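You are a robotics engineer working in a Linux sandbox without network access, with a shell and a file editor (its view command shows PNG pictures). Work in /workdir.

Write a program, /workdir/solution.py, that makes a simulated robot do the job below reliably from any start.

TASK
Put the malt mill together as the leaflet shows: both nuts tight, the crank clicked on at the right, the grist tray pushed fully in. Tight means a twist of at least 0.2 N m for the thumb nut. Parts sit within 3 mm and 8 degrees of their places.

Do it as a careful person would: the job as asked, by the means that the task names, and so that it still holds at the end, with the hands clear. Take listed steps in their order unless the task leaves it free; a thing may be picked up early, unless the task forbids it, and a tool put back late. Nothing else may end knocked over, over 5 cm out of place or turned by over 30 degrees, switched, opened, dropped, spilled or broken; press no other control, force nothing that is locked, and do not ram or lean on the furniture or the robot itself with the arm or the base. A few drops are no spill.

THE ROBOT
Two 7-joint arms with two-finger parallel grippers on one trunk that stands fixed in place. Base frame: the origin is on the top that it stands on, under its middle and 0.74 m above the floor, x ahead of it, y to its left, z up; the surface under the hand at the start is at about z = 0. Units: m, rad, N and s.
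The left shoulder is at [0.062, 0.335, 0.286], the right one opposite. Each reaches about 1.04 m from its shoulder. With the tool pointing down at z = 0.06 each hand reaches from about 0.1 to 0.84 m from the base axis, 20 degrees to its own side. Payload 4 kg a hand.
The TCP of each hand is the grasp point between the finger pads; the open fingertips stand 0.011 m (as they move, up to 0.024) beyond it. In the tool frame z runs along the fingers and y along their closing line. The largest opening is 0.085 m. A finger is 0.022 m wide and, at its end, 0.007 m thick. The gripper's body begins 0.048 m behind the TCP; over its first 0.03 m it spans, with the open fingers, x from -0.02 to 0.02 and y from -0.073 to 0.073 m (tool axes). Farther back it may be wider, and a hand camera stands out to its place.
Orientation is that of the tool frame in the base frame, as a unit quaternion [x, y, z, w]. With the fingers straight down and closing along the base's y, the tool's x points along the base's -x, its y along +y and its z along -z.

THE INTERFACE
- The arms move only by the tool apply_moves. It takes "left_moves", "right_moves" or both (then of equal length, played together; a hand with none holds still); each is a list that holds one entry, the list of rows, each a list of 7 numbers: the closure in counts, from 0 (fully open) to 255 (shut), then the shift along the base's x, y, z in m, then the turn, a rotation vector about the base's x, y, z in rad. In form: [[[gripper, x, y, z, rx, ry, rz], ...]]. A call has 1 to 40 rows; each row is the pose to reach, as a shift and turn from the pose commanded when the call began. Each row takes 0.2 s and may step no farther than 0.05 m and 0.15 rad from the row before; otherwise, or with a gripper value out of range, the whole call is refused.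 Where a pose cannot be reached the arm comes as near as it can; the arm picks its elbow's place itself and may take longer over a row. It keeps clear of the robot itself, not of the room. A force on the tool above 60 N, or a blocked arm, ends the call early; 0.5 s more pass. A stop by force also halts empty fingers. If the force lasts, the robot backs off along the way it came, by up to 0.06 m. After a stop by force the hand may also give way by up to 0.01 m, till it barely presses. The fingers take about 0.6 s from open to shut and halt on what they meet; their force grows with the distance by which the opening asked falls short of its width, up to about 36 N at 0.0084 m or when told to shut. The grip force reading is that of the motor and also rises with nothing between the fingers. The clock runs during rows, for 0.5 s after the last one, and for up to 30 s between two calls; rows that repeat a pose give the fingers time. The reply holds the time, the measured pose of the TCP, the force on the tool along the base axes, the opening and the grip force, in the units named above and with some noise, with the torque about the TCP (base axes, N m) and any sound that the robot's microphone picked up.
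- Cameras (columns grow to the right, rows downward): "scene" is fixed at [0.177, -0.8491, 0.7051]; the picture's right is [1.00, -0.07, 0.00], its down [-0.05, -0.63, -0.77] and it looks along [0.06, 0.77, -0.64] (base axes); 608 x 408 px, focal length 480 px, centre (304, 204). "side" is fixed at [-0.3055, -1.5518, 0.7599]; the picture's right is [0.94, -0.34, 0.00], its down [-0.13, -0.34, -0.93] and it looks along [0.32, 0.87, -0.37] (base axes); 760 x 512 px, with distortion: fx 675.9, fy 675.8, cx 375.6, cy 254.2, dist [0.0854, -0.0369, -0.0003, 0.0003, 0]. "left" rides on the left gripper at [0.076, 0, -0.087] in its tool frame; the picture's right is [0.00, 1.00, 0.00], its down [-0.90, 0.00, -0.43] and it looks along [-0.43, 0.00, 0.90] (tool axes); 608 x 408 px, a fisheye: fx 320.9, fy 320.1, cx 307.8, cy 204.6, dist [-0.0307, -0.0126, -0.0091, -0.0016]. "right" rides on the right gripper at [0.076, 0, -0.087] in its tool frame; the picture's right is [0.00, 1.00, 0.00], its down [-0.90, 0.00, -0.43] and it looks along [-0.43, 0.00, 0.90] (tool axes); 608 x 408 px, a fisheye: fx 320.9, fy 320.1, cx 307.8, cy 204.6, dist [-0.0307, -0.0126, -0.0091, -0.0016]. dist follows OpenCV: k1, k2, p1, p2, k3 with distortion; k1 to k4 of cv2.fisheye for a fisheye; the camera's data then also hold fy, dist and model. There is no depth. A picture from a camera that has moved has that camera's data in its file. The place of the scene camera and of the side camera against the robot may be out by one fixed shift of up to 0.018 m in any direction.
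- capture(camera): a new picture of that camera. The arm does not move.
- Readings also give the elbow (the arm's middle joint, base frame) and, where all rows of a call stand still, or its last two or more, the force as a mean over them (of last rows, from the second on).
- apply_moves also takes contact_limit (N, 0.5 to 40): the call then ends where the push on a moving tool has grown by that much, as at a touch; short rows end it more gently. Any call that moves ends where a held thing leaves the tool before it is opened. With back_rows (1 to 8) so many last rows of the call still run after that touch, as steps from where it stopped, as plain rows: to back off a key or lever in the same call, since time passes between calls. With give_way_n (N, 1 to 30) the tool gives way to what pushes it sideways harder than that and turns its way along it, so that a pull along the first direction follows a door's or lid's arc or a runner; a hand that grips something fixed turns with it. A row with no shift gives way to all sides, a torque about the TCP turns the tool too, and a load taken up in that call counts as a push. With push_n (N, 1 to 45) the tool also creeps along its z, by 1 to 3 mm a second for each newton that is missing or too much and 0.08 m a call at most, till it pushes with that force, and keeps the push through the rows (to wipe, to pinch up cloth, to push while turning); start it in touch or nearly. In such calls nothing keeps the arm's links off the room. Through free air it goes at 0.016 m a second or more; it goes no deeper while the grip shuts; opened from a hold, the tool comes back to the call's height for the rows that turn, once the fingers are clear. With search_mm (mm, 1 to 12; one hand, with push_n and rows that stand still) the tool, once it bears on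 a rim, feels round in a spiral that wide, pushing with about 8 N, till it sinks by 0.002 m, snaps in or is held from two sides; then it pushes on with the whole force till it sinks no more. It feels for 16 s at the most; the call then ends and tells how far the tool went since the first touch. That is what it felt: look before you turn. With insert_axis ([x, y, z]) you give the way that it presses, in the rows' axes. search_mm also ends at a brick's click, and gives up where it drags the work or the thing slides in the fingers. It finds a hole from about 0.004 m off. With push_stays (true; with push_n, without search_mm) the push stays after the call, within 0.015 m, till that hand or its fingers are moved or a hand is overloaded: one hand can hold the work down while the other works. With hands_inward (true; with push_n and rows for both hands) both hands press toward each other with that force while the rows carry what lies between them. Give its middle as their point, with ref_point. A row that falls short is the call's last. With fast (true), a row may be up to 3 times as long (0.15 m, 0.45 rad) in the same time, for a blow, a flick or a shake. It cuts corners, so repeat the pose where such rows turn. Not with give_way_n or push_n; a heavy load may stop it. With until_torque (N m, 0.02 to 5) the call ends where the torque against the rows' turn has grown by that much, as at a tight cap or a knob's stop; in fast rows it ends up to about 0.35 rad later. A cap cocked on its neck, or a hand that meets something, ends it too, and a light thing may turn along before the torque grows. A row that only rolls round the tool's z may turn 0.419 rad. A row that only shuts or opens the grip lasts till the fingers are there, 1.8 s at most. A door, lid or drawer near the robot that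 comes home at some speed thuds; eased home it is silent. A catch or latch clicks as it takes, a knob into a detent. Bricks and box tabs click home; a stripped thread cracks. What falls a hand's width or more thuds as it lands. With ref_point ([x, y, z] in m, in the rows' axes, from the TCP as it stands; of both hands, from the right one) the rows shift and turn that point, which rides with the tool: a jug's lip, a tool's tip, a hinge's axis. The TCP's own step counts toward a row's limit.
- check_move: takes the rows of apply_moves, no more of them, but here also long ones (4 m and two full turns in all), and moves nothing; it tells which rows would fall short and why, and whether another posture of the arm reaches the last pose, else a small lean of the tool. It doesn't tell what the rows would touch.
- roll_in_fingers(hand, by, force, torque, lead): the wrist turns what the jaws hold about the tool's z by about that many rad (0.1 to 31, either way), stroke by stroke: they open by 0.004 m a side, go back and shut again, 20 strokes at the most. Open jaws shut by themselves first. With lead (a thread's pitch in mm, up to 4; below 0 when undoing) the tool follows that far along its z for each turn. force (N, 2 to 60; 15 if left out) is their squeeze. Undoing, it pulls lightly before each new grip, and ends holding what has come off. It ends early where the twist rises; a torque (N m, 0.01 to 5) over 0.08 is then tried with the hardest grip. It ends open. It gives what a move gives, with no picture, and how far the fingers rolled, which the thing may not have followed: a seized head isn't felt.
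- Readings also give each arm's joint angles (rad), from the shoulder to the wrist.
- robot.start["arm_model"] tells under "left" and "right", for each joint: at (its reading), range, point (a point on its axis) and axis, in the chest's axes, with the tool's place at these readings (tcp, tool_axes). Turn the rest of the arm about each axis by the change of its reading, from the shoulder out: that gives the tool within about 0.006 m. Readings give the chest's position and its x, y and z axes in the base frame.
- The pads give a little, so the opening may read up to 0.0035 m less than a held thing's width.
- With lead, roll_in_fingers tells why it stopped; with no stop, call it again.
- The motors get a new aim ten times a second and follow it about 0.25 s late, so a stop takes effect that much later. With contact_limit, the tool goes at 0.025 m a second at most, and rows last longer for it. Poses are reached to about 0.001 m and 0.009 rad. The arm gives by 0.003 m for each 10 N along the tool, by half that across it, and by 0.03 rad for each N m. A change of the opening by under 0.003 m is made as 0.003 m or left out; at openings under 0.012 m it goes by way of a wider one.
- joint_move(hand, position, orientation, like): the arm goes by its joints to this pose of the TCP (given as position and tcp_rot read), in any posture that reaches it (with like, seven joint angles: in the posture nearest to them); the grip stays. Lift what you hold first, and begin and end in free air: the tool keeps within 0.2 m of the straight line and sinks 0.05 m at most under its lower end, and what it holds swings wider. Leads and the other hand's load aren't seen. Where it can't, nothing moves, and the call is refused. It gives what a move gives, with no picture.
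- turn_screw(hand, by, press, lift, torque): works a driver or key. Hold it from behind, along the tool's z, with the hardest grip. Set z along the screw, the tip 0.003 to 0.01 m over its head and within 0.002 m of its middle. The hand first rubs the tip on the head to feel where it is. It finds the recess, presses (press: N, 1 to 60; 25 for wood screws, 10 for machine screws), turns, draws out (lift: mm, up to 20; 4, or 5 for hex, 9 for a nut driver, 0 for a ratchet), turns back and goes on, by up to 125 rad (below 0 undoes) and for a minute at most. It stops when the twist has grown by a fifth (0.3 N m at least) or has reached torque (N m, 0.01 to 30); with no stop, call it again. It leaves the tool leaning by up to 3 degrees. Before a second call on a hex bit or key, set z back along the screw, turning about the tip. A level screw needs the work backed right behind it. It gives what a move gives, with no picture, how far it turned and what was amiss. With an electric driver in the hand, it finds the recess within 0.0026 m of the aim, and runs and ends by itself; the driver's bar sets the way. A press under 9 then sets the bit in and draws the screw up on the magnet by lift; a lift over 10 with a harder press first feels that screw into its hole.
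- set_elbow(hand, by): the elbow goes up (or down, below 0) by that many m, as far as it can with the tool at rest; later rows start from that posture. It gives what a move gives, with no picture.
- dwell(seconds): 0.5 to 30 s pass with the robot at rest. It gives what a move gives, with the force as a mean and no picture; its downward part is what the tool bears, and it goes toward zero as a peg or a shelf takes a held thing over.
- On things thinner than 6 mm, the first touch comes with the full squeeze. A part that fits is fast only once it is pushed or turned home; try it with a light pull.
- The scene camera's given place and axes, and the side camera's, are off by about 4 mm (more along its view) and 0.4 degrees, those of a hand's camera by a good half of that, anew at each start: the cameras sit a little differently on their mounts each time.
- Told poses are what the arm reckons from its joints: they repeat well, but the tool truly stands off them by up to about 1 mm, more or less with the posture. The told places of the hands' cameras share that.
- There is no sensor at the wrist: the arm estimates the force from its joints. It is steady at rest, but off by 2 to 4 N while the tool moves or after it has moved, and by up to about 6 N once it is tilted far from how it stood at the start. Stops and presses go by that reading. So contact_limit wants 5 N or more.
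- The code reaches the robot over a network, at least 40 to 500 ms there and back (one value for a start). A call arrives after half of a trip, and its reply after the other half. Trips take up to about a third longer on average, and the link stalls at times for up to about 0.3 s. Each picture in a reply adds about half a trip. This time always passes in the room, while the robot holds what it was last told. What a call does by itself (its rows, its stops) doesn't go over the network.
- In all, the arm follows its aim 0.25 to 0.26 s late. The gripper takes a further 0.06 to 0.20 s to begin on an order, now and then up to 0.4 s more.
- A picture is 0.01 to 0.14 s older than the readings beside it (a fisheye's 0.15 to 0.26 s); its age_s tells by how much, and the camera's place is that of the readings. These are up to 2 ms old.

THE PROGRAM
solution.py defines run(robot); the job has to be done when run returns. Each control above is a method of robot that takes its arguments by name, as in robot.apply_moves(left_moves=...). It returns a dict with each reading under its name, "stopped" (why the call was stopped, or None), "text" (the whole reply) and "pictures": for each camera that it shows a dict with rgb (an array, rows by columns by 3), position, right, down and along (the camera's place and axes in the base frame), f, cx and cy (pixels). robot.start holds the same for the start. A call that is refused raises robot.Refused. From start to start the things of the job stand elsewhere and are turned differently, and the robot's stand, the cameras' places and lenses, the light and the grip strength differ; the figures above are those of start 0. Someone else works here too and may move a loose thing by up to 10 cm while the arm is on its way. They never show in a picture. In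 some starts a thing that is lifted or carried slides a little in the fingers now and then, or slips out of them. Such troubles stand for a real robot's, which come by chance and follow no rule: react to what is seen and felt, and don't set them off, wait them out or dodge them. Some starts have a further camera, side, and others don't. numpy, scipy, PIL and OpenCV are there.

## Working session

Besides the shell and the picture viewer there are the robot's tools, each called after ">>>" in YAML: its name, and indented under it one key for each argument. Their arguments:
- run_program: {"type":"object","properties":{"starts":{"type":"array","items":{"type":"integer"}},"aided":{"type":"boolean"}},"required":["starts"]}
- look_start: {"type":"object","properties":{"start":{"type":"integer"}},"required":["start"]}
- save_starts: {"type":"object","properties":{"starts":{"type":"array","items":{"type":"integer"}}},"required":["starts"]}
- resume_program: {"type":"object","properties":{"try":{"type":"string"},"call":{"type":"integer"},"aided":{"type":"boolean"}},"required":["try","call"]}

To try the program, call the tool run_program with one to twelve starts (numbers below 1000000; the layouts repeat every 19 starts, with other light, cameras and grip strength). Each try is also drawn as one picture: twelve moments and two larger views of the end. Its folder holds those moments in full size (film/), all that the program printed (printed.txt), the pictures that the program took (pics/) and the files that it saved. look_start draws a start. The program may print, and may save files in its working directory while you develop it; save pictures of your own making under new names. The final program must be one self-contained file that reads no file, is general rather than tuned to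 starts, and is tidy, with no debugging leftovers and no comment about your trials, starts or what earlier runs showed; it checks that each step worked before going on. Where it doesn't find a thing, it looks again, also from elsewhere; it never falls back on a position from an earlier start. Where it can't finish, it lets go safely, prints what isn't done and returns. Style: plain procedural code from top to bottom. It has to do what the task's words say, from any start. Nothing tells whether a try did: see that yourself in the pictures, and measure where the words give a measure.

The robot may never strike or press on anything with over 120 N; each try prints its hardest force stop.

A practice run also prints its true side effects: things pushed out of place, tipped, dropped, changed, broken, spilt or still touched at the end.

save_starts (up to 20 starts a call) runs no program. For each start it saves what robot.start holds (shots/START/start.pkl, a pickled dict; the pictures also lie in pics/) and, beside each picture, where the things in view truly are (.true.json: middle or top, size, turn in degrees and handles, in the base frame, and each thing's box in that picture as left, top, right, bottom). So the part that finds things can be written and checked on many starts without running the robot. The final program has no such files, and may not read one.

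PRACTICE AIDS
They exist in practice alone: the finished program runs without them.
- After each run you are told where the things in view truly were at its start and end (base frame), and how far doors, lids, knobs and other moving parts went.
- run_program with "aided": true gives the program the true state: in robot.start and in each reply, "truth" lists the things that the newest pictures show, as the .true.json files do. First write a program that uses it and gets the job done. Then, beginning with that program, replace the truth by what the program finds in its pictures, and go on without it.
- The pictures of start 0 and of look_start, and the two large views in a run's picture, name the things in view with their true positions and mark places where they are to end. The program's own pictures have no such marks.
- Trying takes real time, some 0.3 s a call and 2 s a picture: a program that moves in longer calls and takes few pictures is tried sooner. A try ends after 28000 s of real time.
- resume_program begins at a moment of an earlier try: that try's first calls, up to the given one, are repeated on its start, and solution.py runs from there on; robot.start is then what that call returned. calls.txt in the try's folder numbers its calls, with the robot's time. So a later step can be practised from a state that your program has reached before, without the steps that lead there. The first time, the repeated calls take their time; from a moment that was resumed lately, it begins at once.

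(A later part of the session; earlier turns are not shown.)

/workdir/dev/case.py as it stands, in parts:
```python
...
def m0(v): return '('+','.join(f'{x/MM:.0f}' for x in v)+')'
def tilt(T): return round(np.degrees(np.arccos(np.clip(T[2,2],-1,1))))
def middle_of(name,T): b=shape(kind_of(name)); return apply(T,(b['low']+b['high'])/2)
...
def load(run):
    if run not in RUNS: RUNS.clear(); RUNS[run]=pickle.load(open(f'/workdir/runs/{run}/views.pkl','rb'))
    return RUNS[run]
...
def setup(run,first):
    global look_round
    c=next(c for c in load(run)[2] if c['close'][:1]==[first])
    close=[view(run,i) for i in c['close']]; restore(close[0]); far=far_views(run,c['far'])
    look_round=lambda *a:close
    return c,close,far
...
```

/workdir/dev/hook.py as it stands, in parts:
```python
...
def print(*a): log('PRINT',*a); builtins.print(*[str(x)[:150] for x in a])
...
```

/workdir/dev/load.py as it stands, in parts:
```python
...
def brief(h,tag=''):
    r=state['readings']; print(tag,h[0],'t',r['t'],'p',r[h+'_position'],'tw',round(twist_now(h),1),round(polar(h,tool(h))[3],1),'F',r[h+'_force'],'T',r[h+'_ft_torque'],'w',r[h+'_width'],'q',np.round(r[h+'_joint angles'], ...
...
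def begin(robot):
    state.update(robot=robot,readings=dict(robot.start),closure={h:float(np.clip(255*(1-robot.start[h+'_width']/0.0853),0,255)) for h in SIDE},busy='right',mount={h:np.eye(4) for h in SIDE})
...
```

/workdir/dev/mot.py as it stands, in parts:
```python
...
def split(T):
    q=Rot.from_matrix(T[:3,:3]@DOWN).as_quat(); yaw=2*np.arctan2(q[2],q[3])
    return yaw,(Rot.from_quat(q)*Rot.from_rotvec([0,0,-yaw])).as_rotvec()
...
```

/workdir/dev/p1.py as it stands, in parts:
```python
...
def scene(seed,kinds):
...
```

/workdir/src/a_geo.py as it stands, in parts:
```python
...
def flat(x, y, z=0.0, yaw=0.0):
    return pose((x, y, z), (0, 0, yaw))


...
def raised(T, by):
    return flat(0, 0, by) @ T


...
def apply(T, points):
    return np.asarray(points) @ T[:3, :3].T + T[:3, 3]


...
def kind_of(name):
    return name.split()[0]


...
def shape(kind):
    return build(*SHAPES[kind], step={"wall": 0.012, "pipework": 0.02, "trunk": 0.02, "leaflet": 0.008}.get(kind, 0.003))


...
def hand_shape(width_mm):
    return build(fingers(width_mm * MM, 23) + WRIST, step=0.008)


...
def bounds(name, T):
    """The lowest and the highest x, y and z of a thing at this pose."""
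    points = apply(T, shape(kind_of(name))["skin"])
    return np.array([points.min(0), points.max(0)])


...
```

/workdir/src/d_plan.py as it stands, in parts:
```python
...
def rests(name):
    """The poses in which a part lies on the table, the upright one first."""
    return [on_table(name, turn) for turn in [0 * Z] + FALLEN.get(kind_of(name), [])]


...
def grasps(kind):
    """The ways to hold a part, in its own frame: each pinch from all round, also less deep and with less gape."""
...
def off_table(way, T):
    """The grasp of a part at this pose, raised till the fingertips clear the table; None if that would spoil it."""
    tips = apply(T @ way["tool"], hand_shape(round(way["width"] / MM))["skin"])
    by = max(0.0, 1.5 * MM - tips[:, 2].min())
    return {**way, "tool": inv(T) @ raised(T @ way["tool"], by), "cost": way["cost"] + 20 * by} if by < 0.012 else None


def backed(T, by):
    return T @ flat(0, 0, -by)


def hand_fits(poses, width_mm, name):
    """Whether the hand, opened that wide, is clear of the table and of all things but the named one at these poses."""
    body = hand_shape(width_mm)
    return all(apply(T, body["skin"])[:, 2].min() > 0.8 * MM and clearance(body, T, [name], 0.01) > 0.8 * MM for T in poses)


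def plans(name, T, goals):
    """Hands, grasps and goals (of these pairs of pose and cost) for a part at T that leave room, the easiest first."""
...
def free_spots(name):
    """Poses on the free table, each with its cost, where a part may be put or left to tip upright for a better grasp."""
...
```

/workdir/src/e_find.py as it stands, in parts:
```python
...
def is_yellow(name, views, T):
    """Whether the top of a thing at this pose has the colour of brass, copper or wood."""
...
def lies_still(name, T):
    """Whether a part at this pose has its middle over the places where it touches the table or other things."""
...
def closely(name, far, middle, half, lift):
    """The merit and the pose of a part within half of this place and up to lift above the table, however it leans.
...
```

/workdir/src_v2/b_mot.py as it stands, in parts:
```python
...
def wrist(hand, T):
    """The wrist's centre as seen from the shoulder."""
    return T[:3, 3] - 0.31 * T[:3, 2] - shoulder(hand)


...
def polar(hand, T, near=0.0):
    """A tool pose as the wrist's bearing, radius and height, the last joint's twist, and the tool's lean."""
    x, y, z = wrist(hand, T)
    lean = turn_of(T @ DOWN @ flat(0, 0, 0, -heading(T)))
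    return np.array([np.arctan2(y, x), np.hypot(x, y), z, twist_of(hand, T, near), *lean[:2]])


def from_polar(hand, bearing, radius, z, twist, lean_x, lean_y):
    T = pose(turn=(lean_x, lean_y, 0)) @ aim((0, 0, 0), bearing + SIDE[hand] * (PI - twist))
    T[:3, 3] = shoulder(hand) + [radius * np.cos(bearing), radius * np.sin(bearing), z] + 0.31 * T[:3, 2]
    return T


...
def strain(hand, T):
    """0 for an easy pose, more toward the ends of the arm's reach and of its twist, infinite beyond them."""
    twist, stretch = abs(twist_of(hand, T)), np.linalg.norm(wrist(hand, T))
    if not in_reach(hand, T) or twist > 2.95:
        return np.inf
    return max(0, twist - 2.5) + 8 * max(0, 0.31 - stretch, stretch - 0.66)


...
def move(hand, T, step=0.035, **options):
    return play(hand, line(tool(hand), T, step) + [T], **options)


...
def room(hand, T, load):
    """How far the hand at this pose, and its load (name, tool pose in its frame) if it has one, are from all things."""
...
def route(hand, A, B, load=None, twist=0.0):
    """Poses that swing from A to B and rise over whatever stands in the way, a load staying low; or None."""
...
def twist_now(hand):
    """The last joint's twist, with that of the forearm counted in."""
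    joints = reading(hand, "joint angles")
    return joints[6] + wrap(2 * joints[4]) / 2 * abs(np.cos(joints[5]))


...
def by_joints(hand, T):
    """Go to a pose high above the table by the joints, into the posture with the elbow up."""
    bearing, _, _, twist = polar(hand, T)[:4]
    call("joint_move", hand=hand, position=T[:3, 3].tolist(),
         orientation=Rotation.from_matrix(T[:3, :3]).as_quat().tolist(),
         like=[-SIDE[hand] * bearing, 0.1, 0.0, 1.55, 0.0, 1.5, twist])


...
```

```bash
cd /workdir; cat dev/case.py; cat dev/cases.py; grep -B3 -A25 "persist t.* slide_in" runs/027_start122/log.txt | cut -c1-220 | head -50
```

```text
# offline replay of closely() cases.  usage: case.py run [first close view id ...]
exec(open('/workdir/dev/load.py').read())
import sys,warnings,os
def m0(v): return '('+','.join(f'{x/MM:.0f}' for x in v)+')'
def tilt(T): return round(np.degrees(np.arccos(np.clip(T[2,2],-1,1))))
def middle_of(name,T): b=shape(kind_of(name)); return apply(T,(b['low']+b['high'])/2)
RUNS={}
def load(run):
    if run not in RUNS: RUNS.clear(); RUNS[run]=pickle.load(open(f'/workdir/runs/{run}/views.pkl','rb'))
    return RUNS[run]
def view(run,i):
    v=dict(load(run)[0][i]); v['rgb']=cv2.imdecode(v['rgb'],1); return unpack([v])[0]
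def restore(v): things.clear(); things.update(v['things']); state['mount']=v['mount']
def far_views(run,ids):
    first=[view(run,i) for i in range(6)]; out=[]
    for i in ids:
        v=view(run,i); b=min(first,key=lambda w:np.abs(w['tool']-v['tool']).sum())
        if np.abs(b['tool']-v['tool']).max()<0.02: note_changes(v,b)
        out.append(v)
    return out
def setup(run,first):
    global look_round
    c=next(c for c in load(run)[2] if c['close'][:1]==[first])
    close=[view(run,i) for i in c['close']]; restore(close[0]); far=far_views(run,c['far'])
    look_round=lambda *a:close
    return c,close,far
def crops(close,items,at,half=110,scale=2):
    ims=[]
    for v in close:
        im=draw(v,items,scale,0.8)[::-1,::-1]; u,w=(pixels_of(v,np.array(at))*scale).round().astype(int); h=half*scale
        ims.append(cv2.copyMakeBorder(im,900,900,900,900,0)[w+900-h:w+900+h,u+900-h:u+900+h])
    return np.hstack(ims+[ims[0]*0]*(3-len(ims)))
if __name__=='__main__':
    ims=[]
    for a in sys.argv[1:]:
        if '_' in a: run=a; continue
        c,close,far=setup(run,int(a)); name=c['name']; t0=time.time(); m,T=closely(name,far,*c['place'])
        print(run,a,name,m0(c['place'][0]),'->',round(m,2),T is not None and (m0(middle_of(name,T)),tilt(T)),'truth',[(m0(t[0]),t[2]) for t in c['truth'][-2:]],f'{time.time()-t0:.0f}s',flush=True)
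        ims.append(crops(close,[(name,T)] if T is not None else [],c['place'][0]))
    cv2.imwrite('/workdir/pics/v.png',np.vstack(ims))
# replays all closely() cases of some runs and judges them against the truth
exec(open('/workdir/dev/case.py').read().split("if __name__")[0])
part,of=int(sys.argv[1]),int(sys.argv[2]); n=0; seen=set()
for run in sys.argv[3:]:
    for c in load(run)[2]:
        if not c['close']: continue
        name=c['name']; mid,half,lift=c['place']; th=load(run)[0][c['close'][0]]['things']
        tr=[t for t in c['truth'] if all(np.linalg.norm(middle_of(o,T)-t[0])>0.008 for o,T in th.items() if kind_of(o)==kind_of(name))][-1:]
        inside=tr and np.abs(np.array(tr[0][0])-mid)[:2].max()<half+0.003 and (lift>0.1 or tr[0][0][2]<0.07)
        key=(run,name,m0(np.round(mid,2)),half,str(tr))
        if key in seen or (not inside and os.environ.get('ONLY')): continue
        seen.add(key); n+=1
        if n%of!=part: continue
        c,close,far=setup(run,c['close'][0]); t0=time.time(); m,T=closely(name,far,*c['place'])
        ok=T is not None and tr and np.linalg.norm(middle_of(name,T)-tr[0][0])<0.005
        print(run[4:],c['close'][0],name,'mill' if lift>0.1 else '',f'{m:.2f}','ok' if ok else ('WRONG' if inside else 'absent'),*([] if ok or not inside or T is None else (m0(middle_of(name,T)),tilt(T),'truth',m0(tr[0][0]),tr[0][2])),flush=True)
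    fit crank v[53] b0.19 d(-0.6,0.0,-0.6) r(-0.0,-4.3,0.0) at(297.1,-34.6,92.1)
    fit crank v[53] b0.11 d(-0.1,0.8,-0.8) r(0.0,0.7,0.0) at(296.9,-33.8,91.6)
    fit crank v[53] b0.10 d(-0.1,0.3,-0.7) r(0.0,-0.9,0.0) at(296.9,-34.3,91.6)
persist t800.9 slide_in tray
  take t800.9 tray
  choose tray of 1 cpu 2.1 checks 0 None
  choose tray of 160 cpu 2.0 checks 2 ('right', 'lean', 11, 11, 'to', '(292.2,210.0,0.0)', 0)
  pick t800.9 tray right cost 0.3 w58
    fit tray v[54] b0.51 d(0.8,-0.3,0.0) r(0.0,0.0,-0.2) at(294.0,-366.8,0.0)
    apply t817.5 r p(295.7,-366.4,37.2) F[-0.7, 0.5, 1.5] w75.9 q[-0.9  1.1 -1.3  2.3 -2.  -1.1  1.9] {} 
    width 0.0588 grip 41.3
  set_down t821.0 right
  bring t821.0 right
    apply t829.6 r p(294.2,209.6,75.1) F[-1.3, 0.1, 1.9] w0.0 q[ 0.7  1.2 -1.1  1.1 -2.3 -1.4  1.6] {'heard': 'thud'} stopped in row 33 (right hand): the held thing left the tool; the commanded pose is now the measured o
PRINT tray: it slipped out of the fingers
  free_hand t829.6
  find_again t832.6 tray
    truth []
EXC Refused('it found no way there; nothing moved') ^^^^^^^^^^^^^^^^^^^^^^^^^^^^
         orientation=Rotation.from_matrix(T[:3, :3]).as_quat().tolist(),
         ^^^^^^^^^^^^^^^^^^^^^^^^^^^^^^^^^^^^^^^^^^^^^^^^^^^^^^^^^^^^^^^
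         like=[-SIDE[hand] * bearing, 0.1, 0.0, 1.55, 0.0, 1.5, twist])
         ^^^^^^^^^^^^^^^^^^^^^^^^^^^^^^^^^^^^^^^^^^^^^^^^^^^^^^^^^^^^^^
  File "<string>", line 22, in call
  File "/workdir/src/b_mot.py", line 7, in call
    reply = getattr(state["robot"], control)(**arguments)
           ~~~~~~~~~~~~^^
```

```bash
cd /workdir; cat > dev/d2.py <<'E'
exec(open('/workdir/dev/load.py').read())
V,S,C=pickle.load(open('runs/027_start121/views.pkl','rb'))
v=V[50]; things.update(v['things']); 
T=backed(raised(v['tool'],-0.03),0.07); print(T)
rd={'right_position':T[:3,3],'right_tcp_rot':Rotation.from_matrix(T[:3,:3]).as_quat(),'right_width':0.04,'right_joint angles':[1.8,1.1,0.2,1.5,1.1,1.,-2.5]}
state.update(readings=rd,load=None)
print(twist_now('right'),polar('right',T,twist_now('right')),np.linalg.norm(wrist('right',T)))
for dz in np.arange(0,0.3,0.04): U=raised(T,dz); print(dz,room('right',U,None),np.linalg.norm(wrist('right',U)))
B=from_polar('right',-0.95,0.33,0.40,0.5,0,0)
print(route('right',T,B,None,twist_now('right')) is None)
E
python3 dev/d2.py
```

```text
[[ 0.5539 -0.008   0.8325  0.2058]
 [-0.0061 -1.     -0.0055  0.21  ]
 [ 0.8325 -0.002  -0.554   0.0639]
 [ 0.      0.      0.      1.    ]]
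-1.9056674635450461 [ 1.7768  0.5585 -0.0504 -1.7859 -0.0066 -0.9837] 0.5607872642623385
0.0 0.01580411259198357 0.5607872642623385
0.04 0.007332152709595252 0.5586152102287198
0.08 0.0008656742247850624 0.5593027359479978
0.12 0.0007642043144683308 0.5628393623219282
0.16 0.0007642043144683308 0.5691719820221247
0.2 0.0007642043144683308 0.5782087360625336
0.24 0.0007642043144683308 0.5898253468604683
0.28 0.0007642043144683308 0.6038729478450833
True
```

```bash
cd /workdir; python3 dev/case.py 027_start124 22 027_start127 31 027_start121 37; cat dev/c4.py | head -40; cat dev/s1.py
```

```text
027_start124 22 plate (213,-211,28) -> 0.01 ('(224,-213,40)', 14) truth [] 5s
027_start127 31 nut 1 (415,121,7) -> 0.55 ('(415,120,4)', 1) truth [] 2s
027_start121 37 nut 2 (351,113,7) -> 0.34 ('(349,112,12)', 87) truth [] 3s
exec(open('/workdir/dev/case.py').read().split("if __name__")[0])
run=sys.argv[1]; c,close,far=setup(run,int(sys.argv[2])); name=c['name']
_c=candidates
def candidates(n,l,*a):
    r=_c(n,l,*a)
    if len(l)>20:
        for i,(s,T) in enumerate(best_first(r)):
            e=min(np.linalg.norm(middle_of(n,T)-t[0]) for t in c['truth'])
            if i<6 or e<0.012: print(i,round(s,2),m0(middle_of(n,T)),tilt(T),'<--' if e<0.012 else '')
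    return r
m,T=closely(name,far,*c['place']); print(m,c['truth'][-2:])
for v in close: v['rgb']=(v['rgb']*(0.4+0.6*v['fresh'][...,None])).astype(np.uint8)
cv2.imwrite('/workdir/pics/v.png',crops(close,[],c['place'][0],200,1))
# survey regression on saved pictures
exec(open('/workdir/dev/load.py').read())
import sys
_search=search
for run in sys.argv[1:]:
    k=int(run.split('start')[1]); V=pic_views(run,60)
    things.clear(); things['trunk']=np.eye(4); state['mount']={h:np.eye(4) for h in SIDE}; t0=time.time()
    hi=V[:6]
    if not find_frame(hi): print(run,'NO FRAME'); continue
    find_leaflet(hi)
    if len(V)>=12 and V[6]['hand']=='right' and V[9]['hand']=='left' and V[6]['tool'][2,3]<0.25:
        calibrate('right',hi[4:]+V[6:9]); calibrate('left',hi[1:3]+V[9:12])
    find_leaflet(hi); M={}
    def search(name,*a):
        r=_search(name,*a); M[name]=r; return r
    find_parts(hi); L=true_layout(k); out=[]
    for n in ("hopper","tray","guard","roller","crank","rack","cap 1","cap 2","nut 1","nut 2","plate","leaflet","frame"):
        if n not in things: out.append(f'{n}:MISSING({M[n][0][0]:.2f})'); continue
        e=min(np.abs(bounds(n,things[n])-bounds(n,T)).max() for m,T in L.items() if kind_of(m)==kind_of(n))/MM
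        m=next((m for m,T in M.get(n,[]) if T is things[n]),0)
        f=max([m for m,T in M.get(n,[]) if all(np.abs(bounds(n,T).mean(0)-bounds(n,U).mean(0)).max()>0.03 for o,U in L.items() if kind_of(o)==kind_of(n))and plausible(n,hi,T)]+[0])
        out.append(f"{n[:2]}{100*m:.0f}/{100*f:.0f}"+(f'!ERR{e:.0f}' if e>5 else ''))
    print(run,f'{time.time()-t0:.0f}s',' '.join(out),flush=True)
```

View /workdir/pics/v.png

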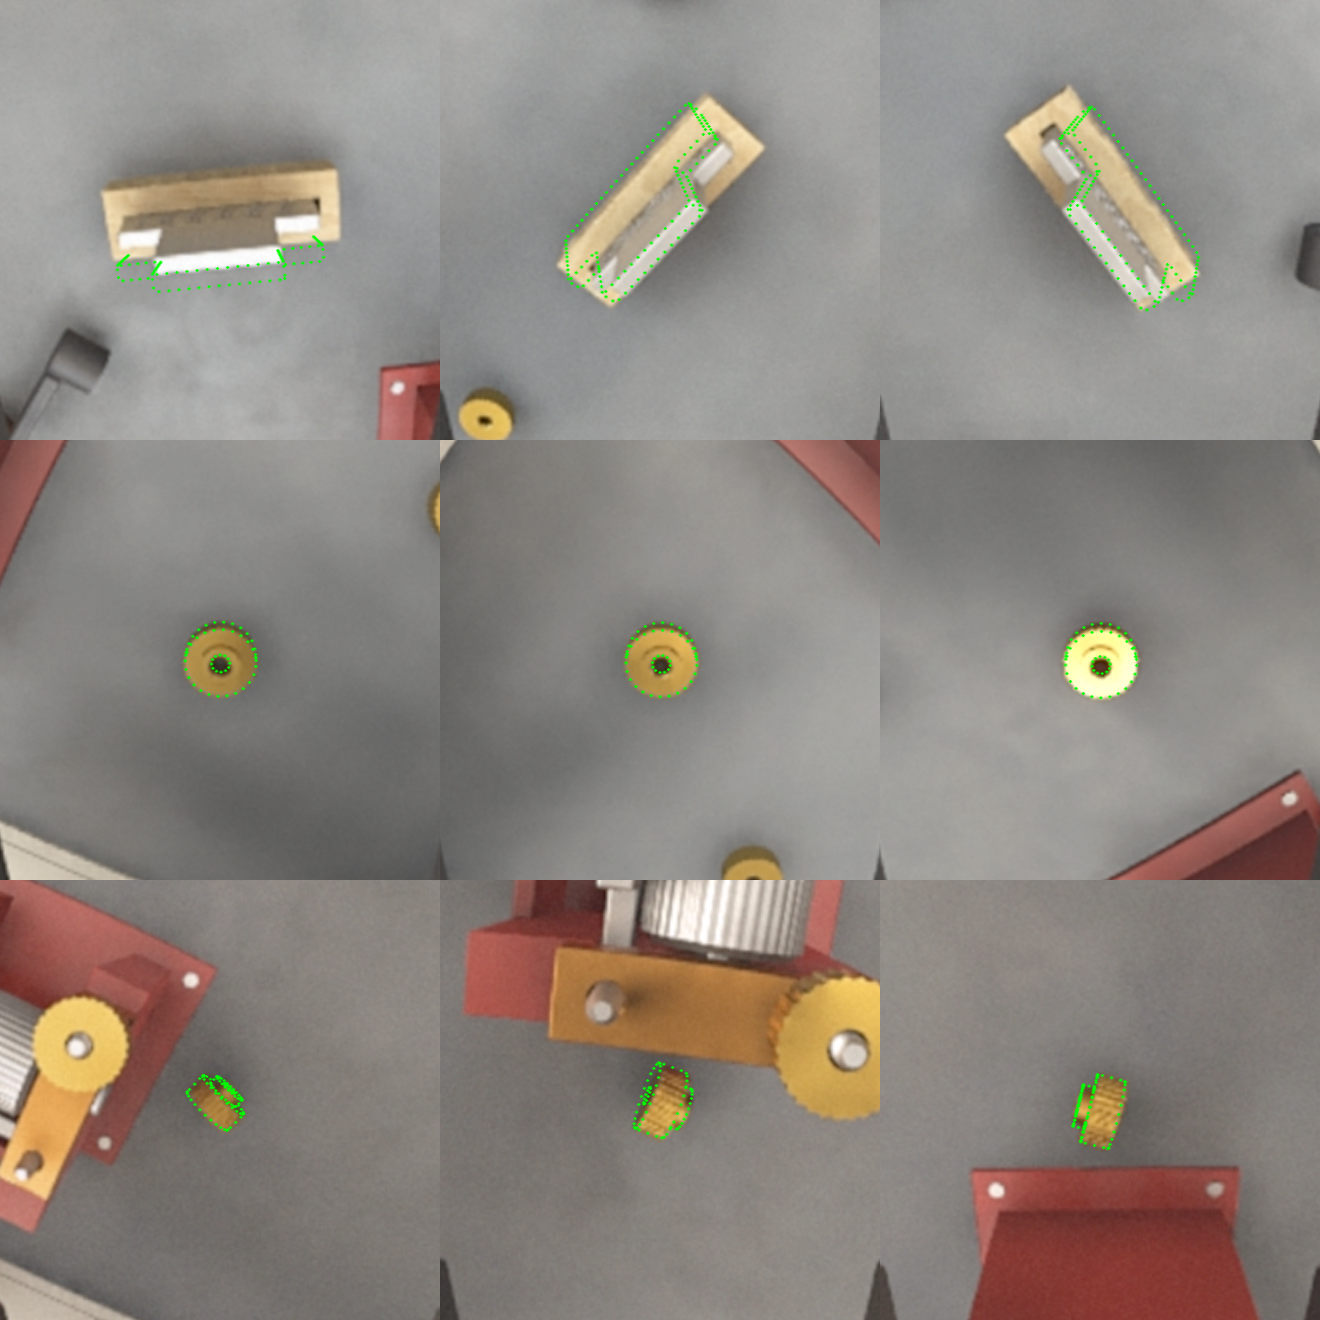

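```bash
cd /workdir; cat > dev/c6.py <<'E'
exec(open('/workdir/dev/case.py').read().split("if __name__")[0])
run=sys.argv[1]; c,close,far=setup(run,int(sys.argv[2])); name=c['name']
for v in far: v['fresh'][:]=1
_p=plausible; _f=fit; LAST={}
def fit(n,v,T,s,*a):
    r=_f(n,v,T,s,*a); LAST[r[0].tobytes()]=r[1]; return r
R=[]
def plausible(n,v,T):
    r=_p(n,v,T); R.append((LAST.get(T.tobytes(),_f(n,v,T,[1e-6,0,0,0,0,0])[1]),m0(middle_of(n,T)),tilt(T),r,lies_still(n,T),round(bounds(n,T)[0,2]/MM,1))); return r
m,T=closely(name,far,*c['place']); print(m)
for r in sorted(R,reverse=True)[:8]: print(r)
if name=='plate':
    T,b=_f(name,close,raised(things['rack'],0.004),LYING,4); print(b,m0(middle_of(name,T)),_p(name,close,T),is_yellow(name,close,T))
E
python3 dev/c6.py 027_start124 22; python3 dev/c6.py 027_start127 31;  python3 dev/c6.py 027_start121 37; python3 dev/s1.py 027_start129
```

```text
0.15808325002095813
(0.21665784696757134, '(223,-212,23)', 10, np.False_, True, np.float64(-4.5))
(0.1759238796128493, '(224,-213,40)', 14, np.True_, True, np.float64(11.9))
(0.17591305009817831, '(206,-212,28)', 28, np.True_, True, np.float64(0.9))
(0.15745529935693023, '(206,-209,33)', 161, np.True_, True, np.float64(6.0))
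(0.15010484545973338, '(202,-212,36)', 29, np.True_, False, np.float64(10.5))
(0.14922147133513505, '(207,-213,19)', 43, np.False_, True, np.float64(-3.8))
(0.1385265803938799, '(210,-215,24)', 115, np.True_, False, np.float64(7.5))
(0.13807117655722528, '(202,-197,40)', 150, np.True_, False, np.float64(14.1))
0.3463451808178706 (215,-212,32) True False
0.5525591261828595
(0.6139570746194899, '(415,120,4)', 1, np.True_, True, np.float64(-3.5))
(0.5171012983362546, '(415,120,7)', 178, np.True_, True, np.float64(-0.5))
(0.5150223051013555, '(415,120,7)', 177, np.True_, True, np.float64(-0.5))
(0.509628509599792, '(415,120,7)', 178, np.True_, True, np.float64(-0.4))
(0.5054518354476575, '(415,120,7)', 180, np.True_, True, np.float64(0.0))
(0.4333955225292395, '(415,120,7)', 0, np.True_, True, np.float64(0.0))
(0.3328769911881613, '(416,123,7)', 67, np.False_, True, np.float64(-5.6))
(0.31469668551569613, '(419,116,11)', 99, np.True_, True, np.float64(-2.8))
0.34354382844358217
(0.4029195297918758, '(349,112,12)', 87, np.True_, True, np.float64(-0.5))
(0.39775785601425, '(349,112,12)', 88, np.True_, True, np.float64(-0.5))
(0.39555093612969405, '(349,112,12)', 87, np.True_, True, np.float64(-0.5))
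(0.29793021376808004, '(350,112,12)', 90, np.True_, True, np.float64(-0.7))
(0.2819276250811944, '(352,112,16)', 140, np.True_, True, np.float64(2.6))
(0.27433659690102047, '(350,112,10)', 160, np.True_, True, np.float64(-1.0))
(0.2635621856891159, '(350,112,11)', 172, np.True_, True, np.float64(2.6))
(0.2608468400716023, '(353,113,16)', 132, np.True_, True, np.float64(2.3))
027_start129 20s ho25/8 tr27/9 gu37/8 ro18/9 cr25/7 ra42/0 ca44/0 ca44/10 nu48/0 nu48/0 plate:MISSING(0.13) le0/0 fr0/0
```

```bash
cd /workdir; cat > dev/p2.py <<'E'
# why no plan: p2.py seed...
exec(open('/workdir/dev/p1.py').read().split("if __name__")[0])
from collections import Counter
for seed in map(int,sys.argv[1:]):
    step=scene(seed,[]); name=NAME; T=things[name]
    near=min((gap(shape(kind_of(NAME)),T,shape(kind_of(o)),U,0.1),o) for o,U in things.items() if o!=NAME)
    print(seed,name,tilt(T),m0(bounds(name,T).mean(0)),near[1],round(near[0]/MM),'frame',m0(things['frame'][:2,3]))
    C=Counter(); good=[]
    for way in grasps(kind_of(name)):
        if -(T[2,:3]@way['tool'][:3,2])<=0.5: continue
        w=off_table(way,T)
        if w is None: C['table']+=1; continue
        take=T@w['tool']; poses=[backed(take,by) for by in (0,.02,.05,.09)]
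        if all(strain(h,take)+strain(h,poses[-1])==np.inf for h in SIDE): C['reach']+=1; continue
        if not all(gap(hand_shape(w['open']),at,shape(kind_of(name)),T,0.01)>0.8*MM for at in poses): C['self']+=1; continue
        if not hand_fits(poses,w['open'],name): C['others']+=1; continue
        good.append(w)
    print('  ',dict(C),'good',len(good),Counter((round(w['width']/MM),round((180-tilt(T@w['tool']))/15)*15) for w in good))
    spots=free_spots(name); t0=time.time()
    print('   spots',Counter(tilt(s[0]) for s in spots))
    for tl in sorted({tilt(s[0]) for s in spots}):
        p=list(islice(plans(name,T,[s for s in spots if tilt(s[0])==tl]),50)); print('   to',tl,len(p),end=';')
    print(f'{time.time()-t0:.0f}s')
E
python3 dev/p2.py 4 16 32 41 1020 1034 37 42 1013 1048 43 1000 1011 1014
```

```text
4 tray 180 (291,-372,20) pipework 49 frame (397,-30)
   {'table': 24, 'self': 120, 'reach': 92, 'others': 6} good 22 Counter({(58, 15): 14, (8, 15): 4, (8, 30): 2, (8, 0): 2})
   spots Counter({90: 64, 0: 32, 180: 32, 40: 32})
   to 0 0;   to 40 0;   to 90 0;   to 180 50;1s
16 nut 2 180 (267,3,7) frame 20 frame (347,-81)
   {'table': 48, 'others': 326} good 154 Counter({(25, 30): 82, (25, 15): 28, (25, 45): 20, (25, 0): 16, (25, 60): 8})
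   spots Counter({0: 32, 90: 32, 180: 32, 40: 32})
   to 0 0;   to 40 0;   to 90 0;   to 180 50;2s
32 plate 180 (344,-140,28) frame 22 frame (397,-30)
   {'table': 24, 'self': 168, 'others': 202, 'reach': 32} good 102 Counter({(5, 15): 48, (5, 30): 16, (5, 0): 12, (71, 45): 8, (71, 30): 8, (5, 60): 6, (71, 60): 4})
   spots Counter({90: 64, 0: 32, 180: 32, 40: 32})
   to 0 0;   to 40 0;   to 90 0;   to 180 50;2s
41 tray 180 (327,-357,20) pipework 16 frame (347,20)
   {'table': 24, 'self': 158, 'reach': 28} good 54 Counter({(58, 15): 24, (8, 15): 8, (58, 0): 8, (8, 0): 4, (8, 30): 4, (8, 45): 4, (8, 60): 2})
   spots Counter({90: 64, 0: 32, 180: 32, 40: 32})
   to 0 0;   to 40 0;   to 90 0;   to 180 50;1s
1020 nut 2 180 (303,-142,7) rack 12 frame (397,-30)
   {'table': 48, 'others': 393, 'reach': 12} good 75 Counter({(25, 15): 42, (25, 0): 12, (25, 30): 12, (25, 45): 8, (25, 60): 1})
   spots Counter({0: 32, 90: 32, 180: 32, 40: 32})
   to 0 0;   to 40 0;   to 90 0;   to 180 50;2s
1034 tray 180 (349,-242,20) cradle 20 frame (397,-30)
   {'table': 24, 'reach': 48, 'self': 142, 'others': 18} good 32 Counter({(58, 15): 18, (58, 0): 8, (8, 0): 4, (8, 15): 2})
   spots Counter({90: 64, 0: 32, 180: 32, 40: 32})
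   to 0 0;   to 40 0;   to 90 0;   to 180 50;1s
37 guard 145 (376,440,25) cap 1 100 frame (397,70)
   {'table': 40, 'reach': 184, 'self': 296, 'others': 120} good 0 Counter()
   spots Counter({0: 32, 145: 32, 154: 32, 40: 32})
   to 0 0;   to 40 0;   to 145 0;   to 154 0;3s
42 guard 145 (316,96,25) frame 0 frame (397,70)
   {'table': 40, 'self': 436, 'reach': 44, 'others': 120} good 0 Counter()
   spots Counter({0: 32, 145: 32, 154: 32, 40: 32})
   to 0 0;   to 40 0;   to 145 0;   to 154 0;4s
1013 guard 145 (474,130,25) leaflet 6 frame (397,20)
   {'table': 40, 'self': 432, 'reach': 68, 'others': 100} good 0 Counter()
   spots Counter({0: 32, 145: 32, 154: 32, 40: 32})
   to 0 0;   to 40 0;   to 145 0;   to 154 0;4s
1048 guard 154 (246,212,27) cap 1 100 frame (397,-30)
   {'table': 40, 'self': 372, 'reach': 84} good 0 Counter()
   spots Counter({0: 32, 145: 32, 154: 32, 40: 32})
   to 0 0;   to 40 0;   to 145 0;   to 154 0;2s
43 hopper 66 (541,188,46) leaflet 0 frame (397,-30)
   {'self': 628, 'others': 116, 'reach': 104, 'table': 32} good 0 Counter()
   spots Counter({0: 32, 66: 32, 78: 32, 180: 32, 40: 32})
   to 0 0;   to 40 0;   to 66 0;   to 78 0;   to 180 0;5s
1000 nut 2 180 (487,117,7) leaflet 5 frame (397,70)
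   {'table': 48, 'reach': 40, 'others': 440} good 0 Counter()
   spots Counter({0: 32, 90: 32, 180: 32, 40: 32})
   to 0 0;   to 40 0;   to 90 0;   to 180 0;3s
1011 cap 1 0 (417,147,6) frame 0 frame (397,70)
   {'others': 316, 'table': 32, 'reach': 4} good 0 Counter()
   spots Counter({0: 32, 90: 32, 40: 32})
   to 0 0;   to 40 0;   to 90 0;4s
1014 nut 1 90 (383,63,12) frame 14 frame (397,-30)
   {'others': 174, 'self': 34, 'reach': 16, 'table': 8} good 0 Counter()
   spots Counter({0: 32, 90: 32, 180: 32, 40: 32})
   to 0 0;   to 40 0;   to 90 0;   to 180 0;2s
```

```bash
cd /workdir; for s in 16 1020; do python3 dev/p1.py $s 1 & done; wait; grep -h -E "left the tool|^  pick|^    width" runs/02[37]_*/log.txt 2>/dev/null | grep -B2 "left the tool" | grep -v "^--" | sed -e 's/ F\[.*//' | paste -sd' ' | sed 's/  pick/\npick/g' | tr -s ' ' | cut -c1-200
```

```text
16 nut 2 180 (267,3) frame 20 rw25l0 >180 rw25l0 >180 rw25l0 >180 rw25l0 >180 STUCK no grasp serves for its seat 71s
1020 nut 2 180 (303,-142) rack 12 rw25l0 >180 rw25l0 >180 rw25l0 >180 rw25l0 >180 STUCK no grasp serves for its seat 84s

pick t438.5 nut 2 right cost 0.0 w25 width 0.0251 grip 28.5 apply t456.0 r p(338.4,129.4,120.9) width 0.0619 grip 41.8 
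pick t215.6 cap 2 left cost 0.0 w62 apply t229.2 l p(264.4,-109.3,51.1) 
pick t800.9 tray right cost 0.3 w58 width 0.0588 grip 41.3 apply t829.6 r p(294.2,209.6,75.1) 
pick t292.6 cap 2 left cost 0.0 w62 width 0.062 grip 35.4 apply t312.9 l p(334.0,-27.0,162.2) width 0.0156 grip 35.9 
pick t887.5 crank right cost 0.0 w21 apply t904.1 r p(364.4,-239.6,59.4) 
pick t977.2 crank right cost 0.0 w21 apply t1000.0 r p(357.9,-242.3,59.4) width 0.0215 grip 35.3 
pick t1253.6 tray left cost 0.4 w8 apply t1283.0 l p(207.4,-312.1,71.7) width 0.034 grip 41.0 
pick t175.3 plate left cost 0.0 w40 apply t199.4 l p(215.4,-211.1,99.3) width 0.04 grip 37.1 
pick t208.2 cap 1 left cost 1.8 w18 apply t228.4 l p(216.8,38.4,60.8) width 0.022 grip 36.1 
pick t851.1 tray right cost 0.0 w8 apply t868.2 r p(347.2,-338.5,68.3) 
pick t322.9 nut 1 right cost 0.0 w25 width 0.0252 grip 38.8 apply t345.4 r p(411.7,66.7,165.6) 
pick t408.6 nut 1 left cost 0.0 w25 width 0.0256 grip 38.7 apply t1480.6 l p(378.1,7.1,144.7) apply t1492.7 l p(378.0,7.3,144.6) apply t1524.0 l p(377.8,10.2,144.5) 
pick t280.2 nut 1 right cost 0.0 w25 
pick t348.7 nut 1 left cost 0.0 w25 apply t364.2 l p(392.9,128.1,56.7)
```

```bash
cd /workdir; cat > dev/p3.py <<'E'
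exec(open('/workdir/dev/p1.py').read().split("if __name__")[0])
step=scene(16,[]); name=NAME
for n in list(things):
    if kind_of(n) in PINCHES and n!=name and things[n][2,3]<0.05: things.pop(n)
T=things[name]=flat(0.25,0.15)@rests(name)[2]; G=flat(0.25,0.2)@rests(name)[1]
for way in grasps('nut'):
    if -(T[2,:3]@way['tool'][:3,2])>0.5 and -(G[2,:3]@way['tool'][:3,2])>0.5 and way['cost']==0:
        w=off_table(way,T)
        if w is None: print('table'); continue
        b=hand_shape(29)
        print(180-tilt(T@w['tool']),180-tilt(G@w['tool']),[round(apply(U@w['tool'],b['skin'])[:,2].min()/MM,1) for U in (T,G)],round(apply(T@w['tool'],hand_shape(43)['skin'])[:,2].min()/MM,1),round(w['cost'],2),m0(w['tool'][:3,3]))
E
python3 dev/p3.py
```

```text
45 52 [np.float64(1.7), np.float64(-7.5)] 2.8 0.14 (-11,6,-10)
56 44 [np.float64(1.6), np.float64(-6.6)] 2.5 0.15 (-13,7,-8)
table
45 52 [np.float64(1.7), np.float64(-7.5)] 2.8 0.14 (-11,6,-10)
34 56 [np.float64(1.7), np.float64(-21.0)] 3.0 0.13 (-10,0,-12)
45 45 [np.float64(1.7), np.float64(2.4)] 2.8 0.14 (-12,0,-10)
56 34 [np.float64(1.6), np.float64(2.9)] 2.5 0.15 (-14,0,-8)
table
45 45 [np.float64(1.7), np.float64(2.4)] 2.8 0.14 (-12,0,-10)
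34 56 [np.float64(1.7), np.float64(1.6)] 3.0 0.13 (-10,0,-12)
45 52 [np.float64(1.7), np.float64(-7.5)] 2.8 0.14 (-11,-6,-10)
56 44 [np.float64(1.6), np.float64(-6.6)] 2.5 0.15 (-13,-7,-8)
table
45 52 [np.float64(1.7), np.float64(-7.5)] 2.8 0.14 (-11,-6,-10)
```

```bash
cd /workdir; tail -22 runs/027_start122/calls.txt | cut -c1-160; grep -E "^persist|^    (apply|joint|roll)" runs/027_start122/log.txt | tail -14 | cut -c1-150
```

```text
357 799.6 s apply_moves
358 800.9 s apply_moves
359 801.1 s capture
360 804.8 s check_move
361 805.1 s check_move
362 811.3 s apply_moves
363 811.5 s capture
364 812.9 s apply_moves
365 814.6 s apply_moves
366 817.5 s apply_moves
367 819.3 s apply_moves
368 821.0 s apply_moves
369 829.6 s apply_moves
370 830.7 s apply_moves
371 832.6 s apply_moves
372 834.1 s apply_moves
373 834.9 s check_move
374 835.5 s check_move
375 835.9 s check_move
376 840.2 s apply_moves
377 840.4 s capture
378 847.6 s apply_moves
    apply t684.5 r p(285.0,275.2,89.8) F[-0.1, 0.0, 0.7] w21.7 q[ 1.   1.  -0.4  0.9  0.4  1.2 -1.4] {} 
    apply t698.5 r p(361.3,20.2,200.4) F[0.3, -0.1, 0.7] w2.8 q[ 0.3  0.6 -0.9  1.6  0.6  1.2  0.2] {} touch
persist t703.5 lower_in guard
    apply t716.9 r p(315.0,211.9,35.3) F[0.5, -1.3, 1.6] w37.4 q[ 0.9  1.  -0.4  1.2  0.4  1.  -1.5] {} 
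    apply t730.0 r p(318.2,20.2,209.7) F[-0.8, -0.7, 1.6] w16.1 q[ 0.3  0.6 -1.   1.7  0.5  1.2  0.2] {} touch
persist t734.9 click_on crank
    apply t758.0 r p(272.3,-241.4,28.8) F[-0.2, 0.5, 2.1] w38.5 q[-0.1  0.6 -0.4  2.4  0.3  0.4  0.6] {} 
    apply t768.3 r p(356.4,-78.6,122.0) F[-0.3, -1.9, -0.1] w21.7 q[ 0.3  0.5 -0.6  2.   0.4  0.8  0.5] {} touch
    apply t770.1 r p(356.2,-77.1,121.6) F[1.1, -1.9, -0.9] w21.7 q[ 0.3  0.5 -0.5  1.9  0.4  0.8  0.5] {'heard': 'snap'} touch
persist t773.2 let_hang crank
    apply t793.0 r p(284.1,-89.4,48.5) F[-1.2, -1.6, 1.0] w45.1 q[-0.2  0.8 -0.7  2.5 -3.1  0.2  1.2] {} 
persist t800.9 slide_in tray
    apply t817.5 r p(295.7,-366.4,37.2) F[-0.7, 0.5, 1.5] w75.9 q[-0.9  1.1 -1.3  2.3 -2.  -1.1  1.9] {} 
    apply t829.6 r p(294.2,209.6,75.1) F[-1.3, 0.1, 1.9] w0.0 q[ 0.7  1.2 -1.1  1.1 -2.3 -1.4  1.6] {'heard': 'thud'} stopped in row 33 (right hand): 
```

```bash
cd /workdir; cat > solution.py <<'E'
exec(open('/workdir/dev/load.py').read())
def run(robot):
    begin(robot); h='right'; brief(h)
    for pitch,z,tw in ((0,0.40,0.5),(0.6,0.40,0.5),(1.1,0.36,0.5),(1.1,0.36,-1.5),(1.1,0.36,2.0)):
        b=0.95*SIDE[h]
        T=from_polar(h,b,0.33,z,tw,pitch*np.sin(b),-pitch*np.cos(b))
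        move(h,T); brief(h,f'moved {pitch}')
        try: by_joints(h,T); brief(h,'ok')
        except robot.Refused as e: print(e); continue
        T=from_polar(h,b,0.33,0.4,0.5,0,0); by_joints(h,T); brief(h,'back'); break
E
```

```text
(no output)
```

>>> resume_program:
  try: "027_start122"
  call: 378

```text
start 122: the program ran to its end; ended at 868 s after 5 calls; force stops 0; side effects: none; picture: runs/028_start122/film.png
truly, at the start (base frame, m): fluted roller middle [0.346, -0.241, 0.023], turned 180.0 degrees; crush plate middle [0.165, -0.11, 0.032], turned -90.0 degrees; bearing cap middle [0.131, 0.016, 0.006], turned 71.0 degrees; bearing cap middle [0.263, -0.11, 0.006], turned 95.0 degrees; hopper middle [0.285, 0.32, 0.042], turned -179.0 degrees; finger guard middle [0.315, 0.213, 0.014], turned 175.0 degrees; grist tray middle [0.281, -0.366, 0.02], turned -92.0 degrees; thumb nut middle [0.191, 0.164, 0.007], turned 42.0 degrees; thumb nut middle [0.16, 0.078, 0.007], turned -142.0 degrees; crank middle [0.245, -0.218, 0.011], turned -21.0 degrees; leaflet middle [0.514, 0.001, 0.133], turned -91.0 degrees; drilled pipe middle [0.292, -0.444, 0.017], turned -90.0 degrees; drilled pipe middle [0.292, -0.494, 0.017], turned -90.0 degrees; drilled pipe middle [0.292, -0.544, 0.017], turned -90.0 degrees; stop end middle [0.17, -0.445, 0.019], turned -90.0 degrees
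truly, at the end (base frame, m): fluted roller middle [0.297, 0.01, 0.092], turned 180.0 degrees; crush plate middle [0.318, 0.02, 0.096], turned 90.0 degrees; bearing cap middle [0.297, 0.06, 0.104], turned 90.0 degrees; bearing cap middle [0.297, -0.02, 0.104], turned 90.0 degrees; hopper middle [0.318, 0.02, 0.152], turned -90.0 degrees; finger guard middle [0.318, 0.02, 0.188], turned -90.0 degrees; grist tray middle [0.287, 0.2, 0.02], turned -90.0 degrees; thumb nut middle [0.276, -0.02, 0.117], turned -2.0 degrees; thumb nut middle [0.276, 0.06, 0.117], turned 70.0 degrees; crank middle [0.298, -0.067, 0.062], turned 0.0 degrees; drilled pipe middle [0.292, -0.544, 0.017], turned -90.0 degrees; stop end middle [0.17, -0.545, 0.019], turned -90.0 degrees; drilled pipe middle [0.292, -0.494, 0.017], turned -90.0 degrees; stop end middle [0.17, -0.495, 0.019], turned -90.0 degrees; four-way tee middle [0.331, -0.72, 0.022], turned -90.0 degrees; drilled pipe middle [0.292, -0.444, 0.017], turned -90.0 degrees
 r t 847.6 p [0.2546, -0.6038, 0.3759] tw 2.9 0.5 F [1.0, 0.6, 1.1] T [-0.1, 0.15, -0.2] w 0.0851 q [-1.9  0.8 -2.   1.6 -2.4 -1.9  2.6]  
moved 0 r t 848.8 p [0.2537, -0.6025, 0.3758] tw 2.9 0.5 F [1.0, 0.1, 1.7] T [0.01, 0.11, -0.14] w 0.0851 q [-1.8  0.8 -2.   1.6 -2.4 -1.9  2.6]  
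it found no way there; nothing moved
moved 0.6 r t 851.5 p [0.3558, -0.746, 0.4304] tw 2.8 0.5 F [0.3, -1.3, -0.3] T [0.14, 0.19, 0.04] w 0.0851 q [-1.8  0.8 -2.1  1.6 -1.9 -1.6  2.7]  
ok r t 865.4 p [0.356, -0.746, 0.4299] tw 0.5 0.5 F [1.7, 0.3, 0.3] T [0.16, 0.36, -0.21] w 0.0851 q [-1.   0.1  0.   1.6 -0.   0.9  0.5]  
back r t 868.0 p [0.2544, -0.6028, 0.3759] tw 0.5 0.5 F [1.4, 0.1, 1.8] T [0.26, 0.15, -0.09] w 0.0851 q [-0.9  0.   0.   1.6  0.   1.5  0.5]
```

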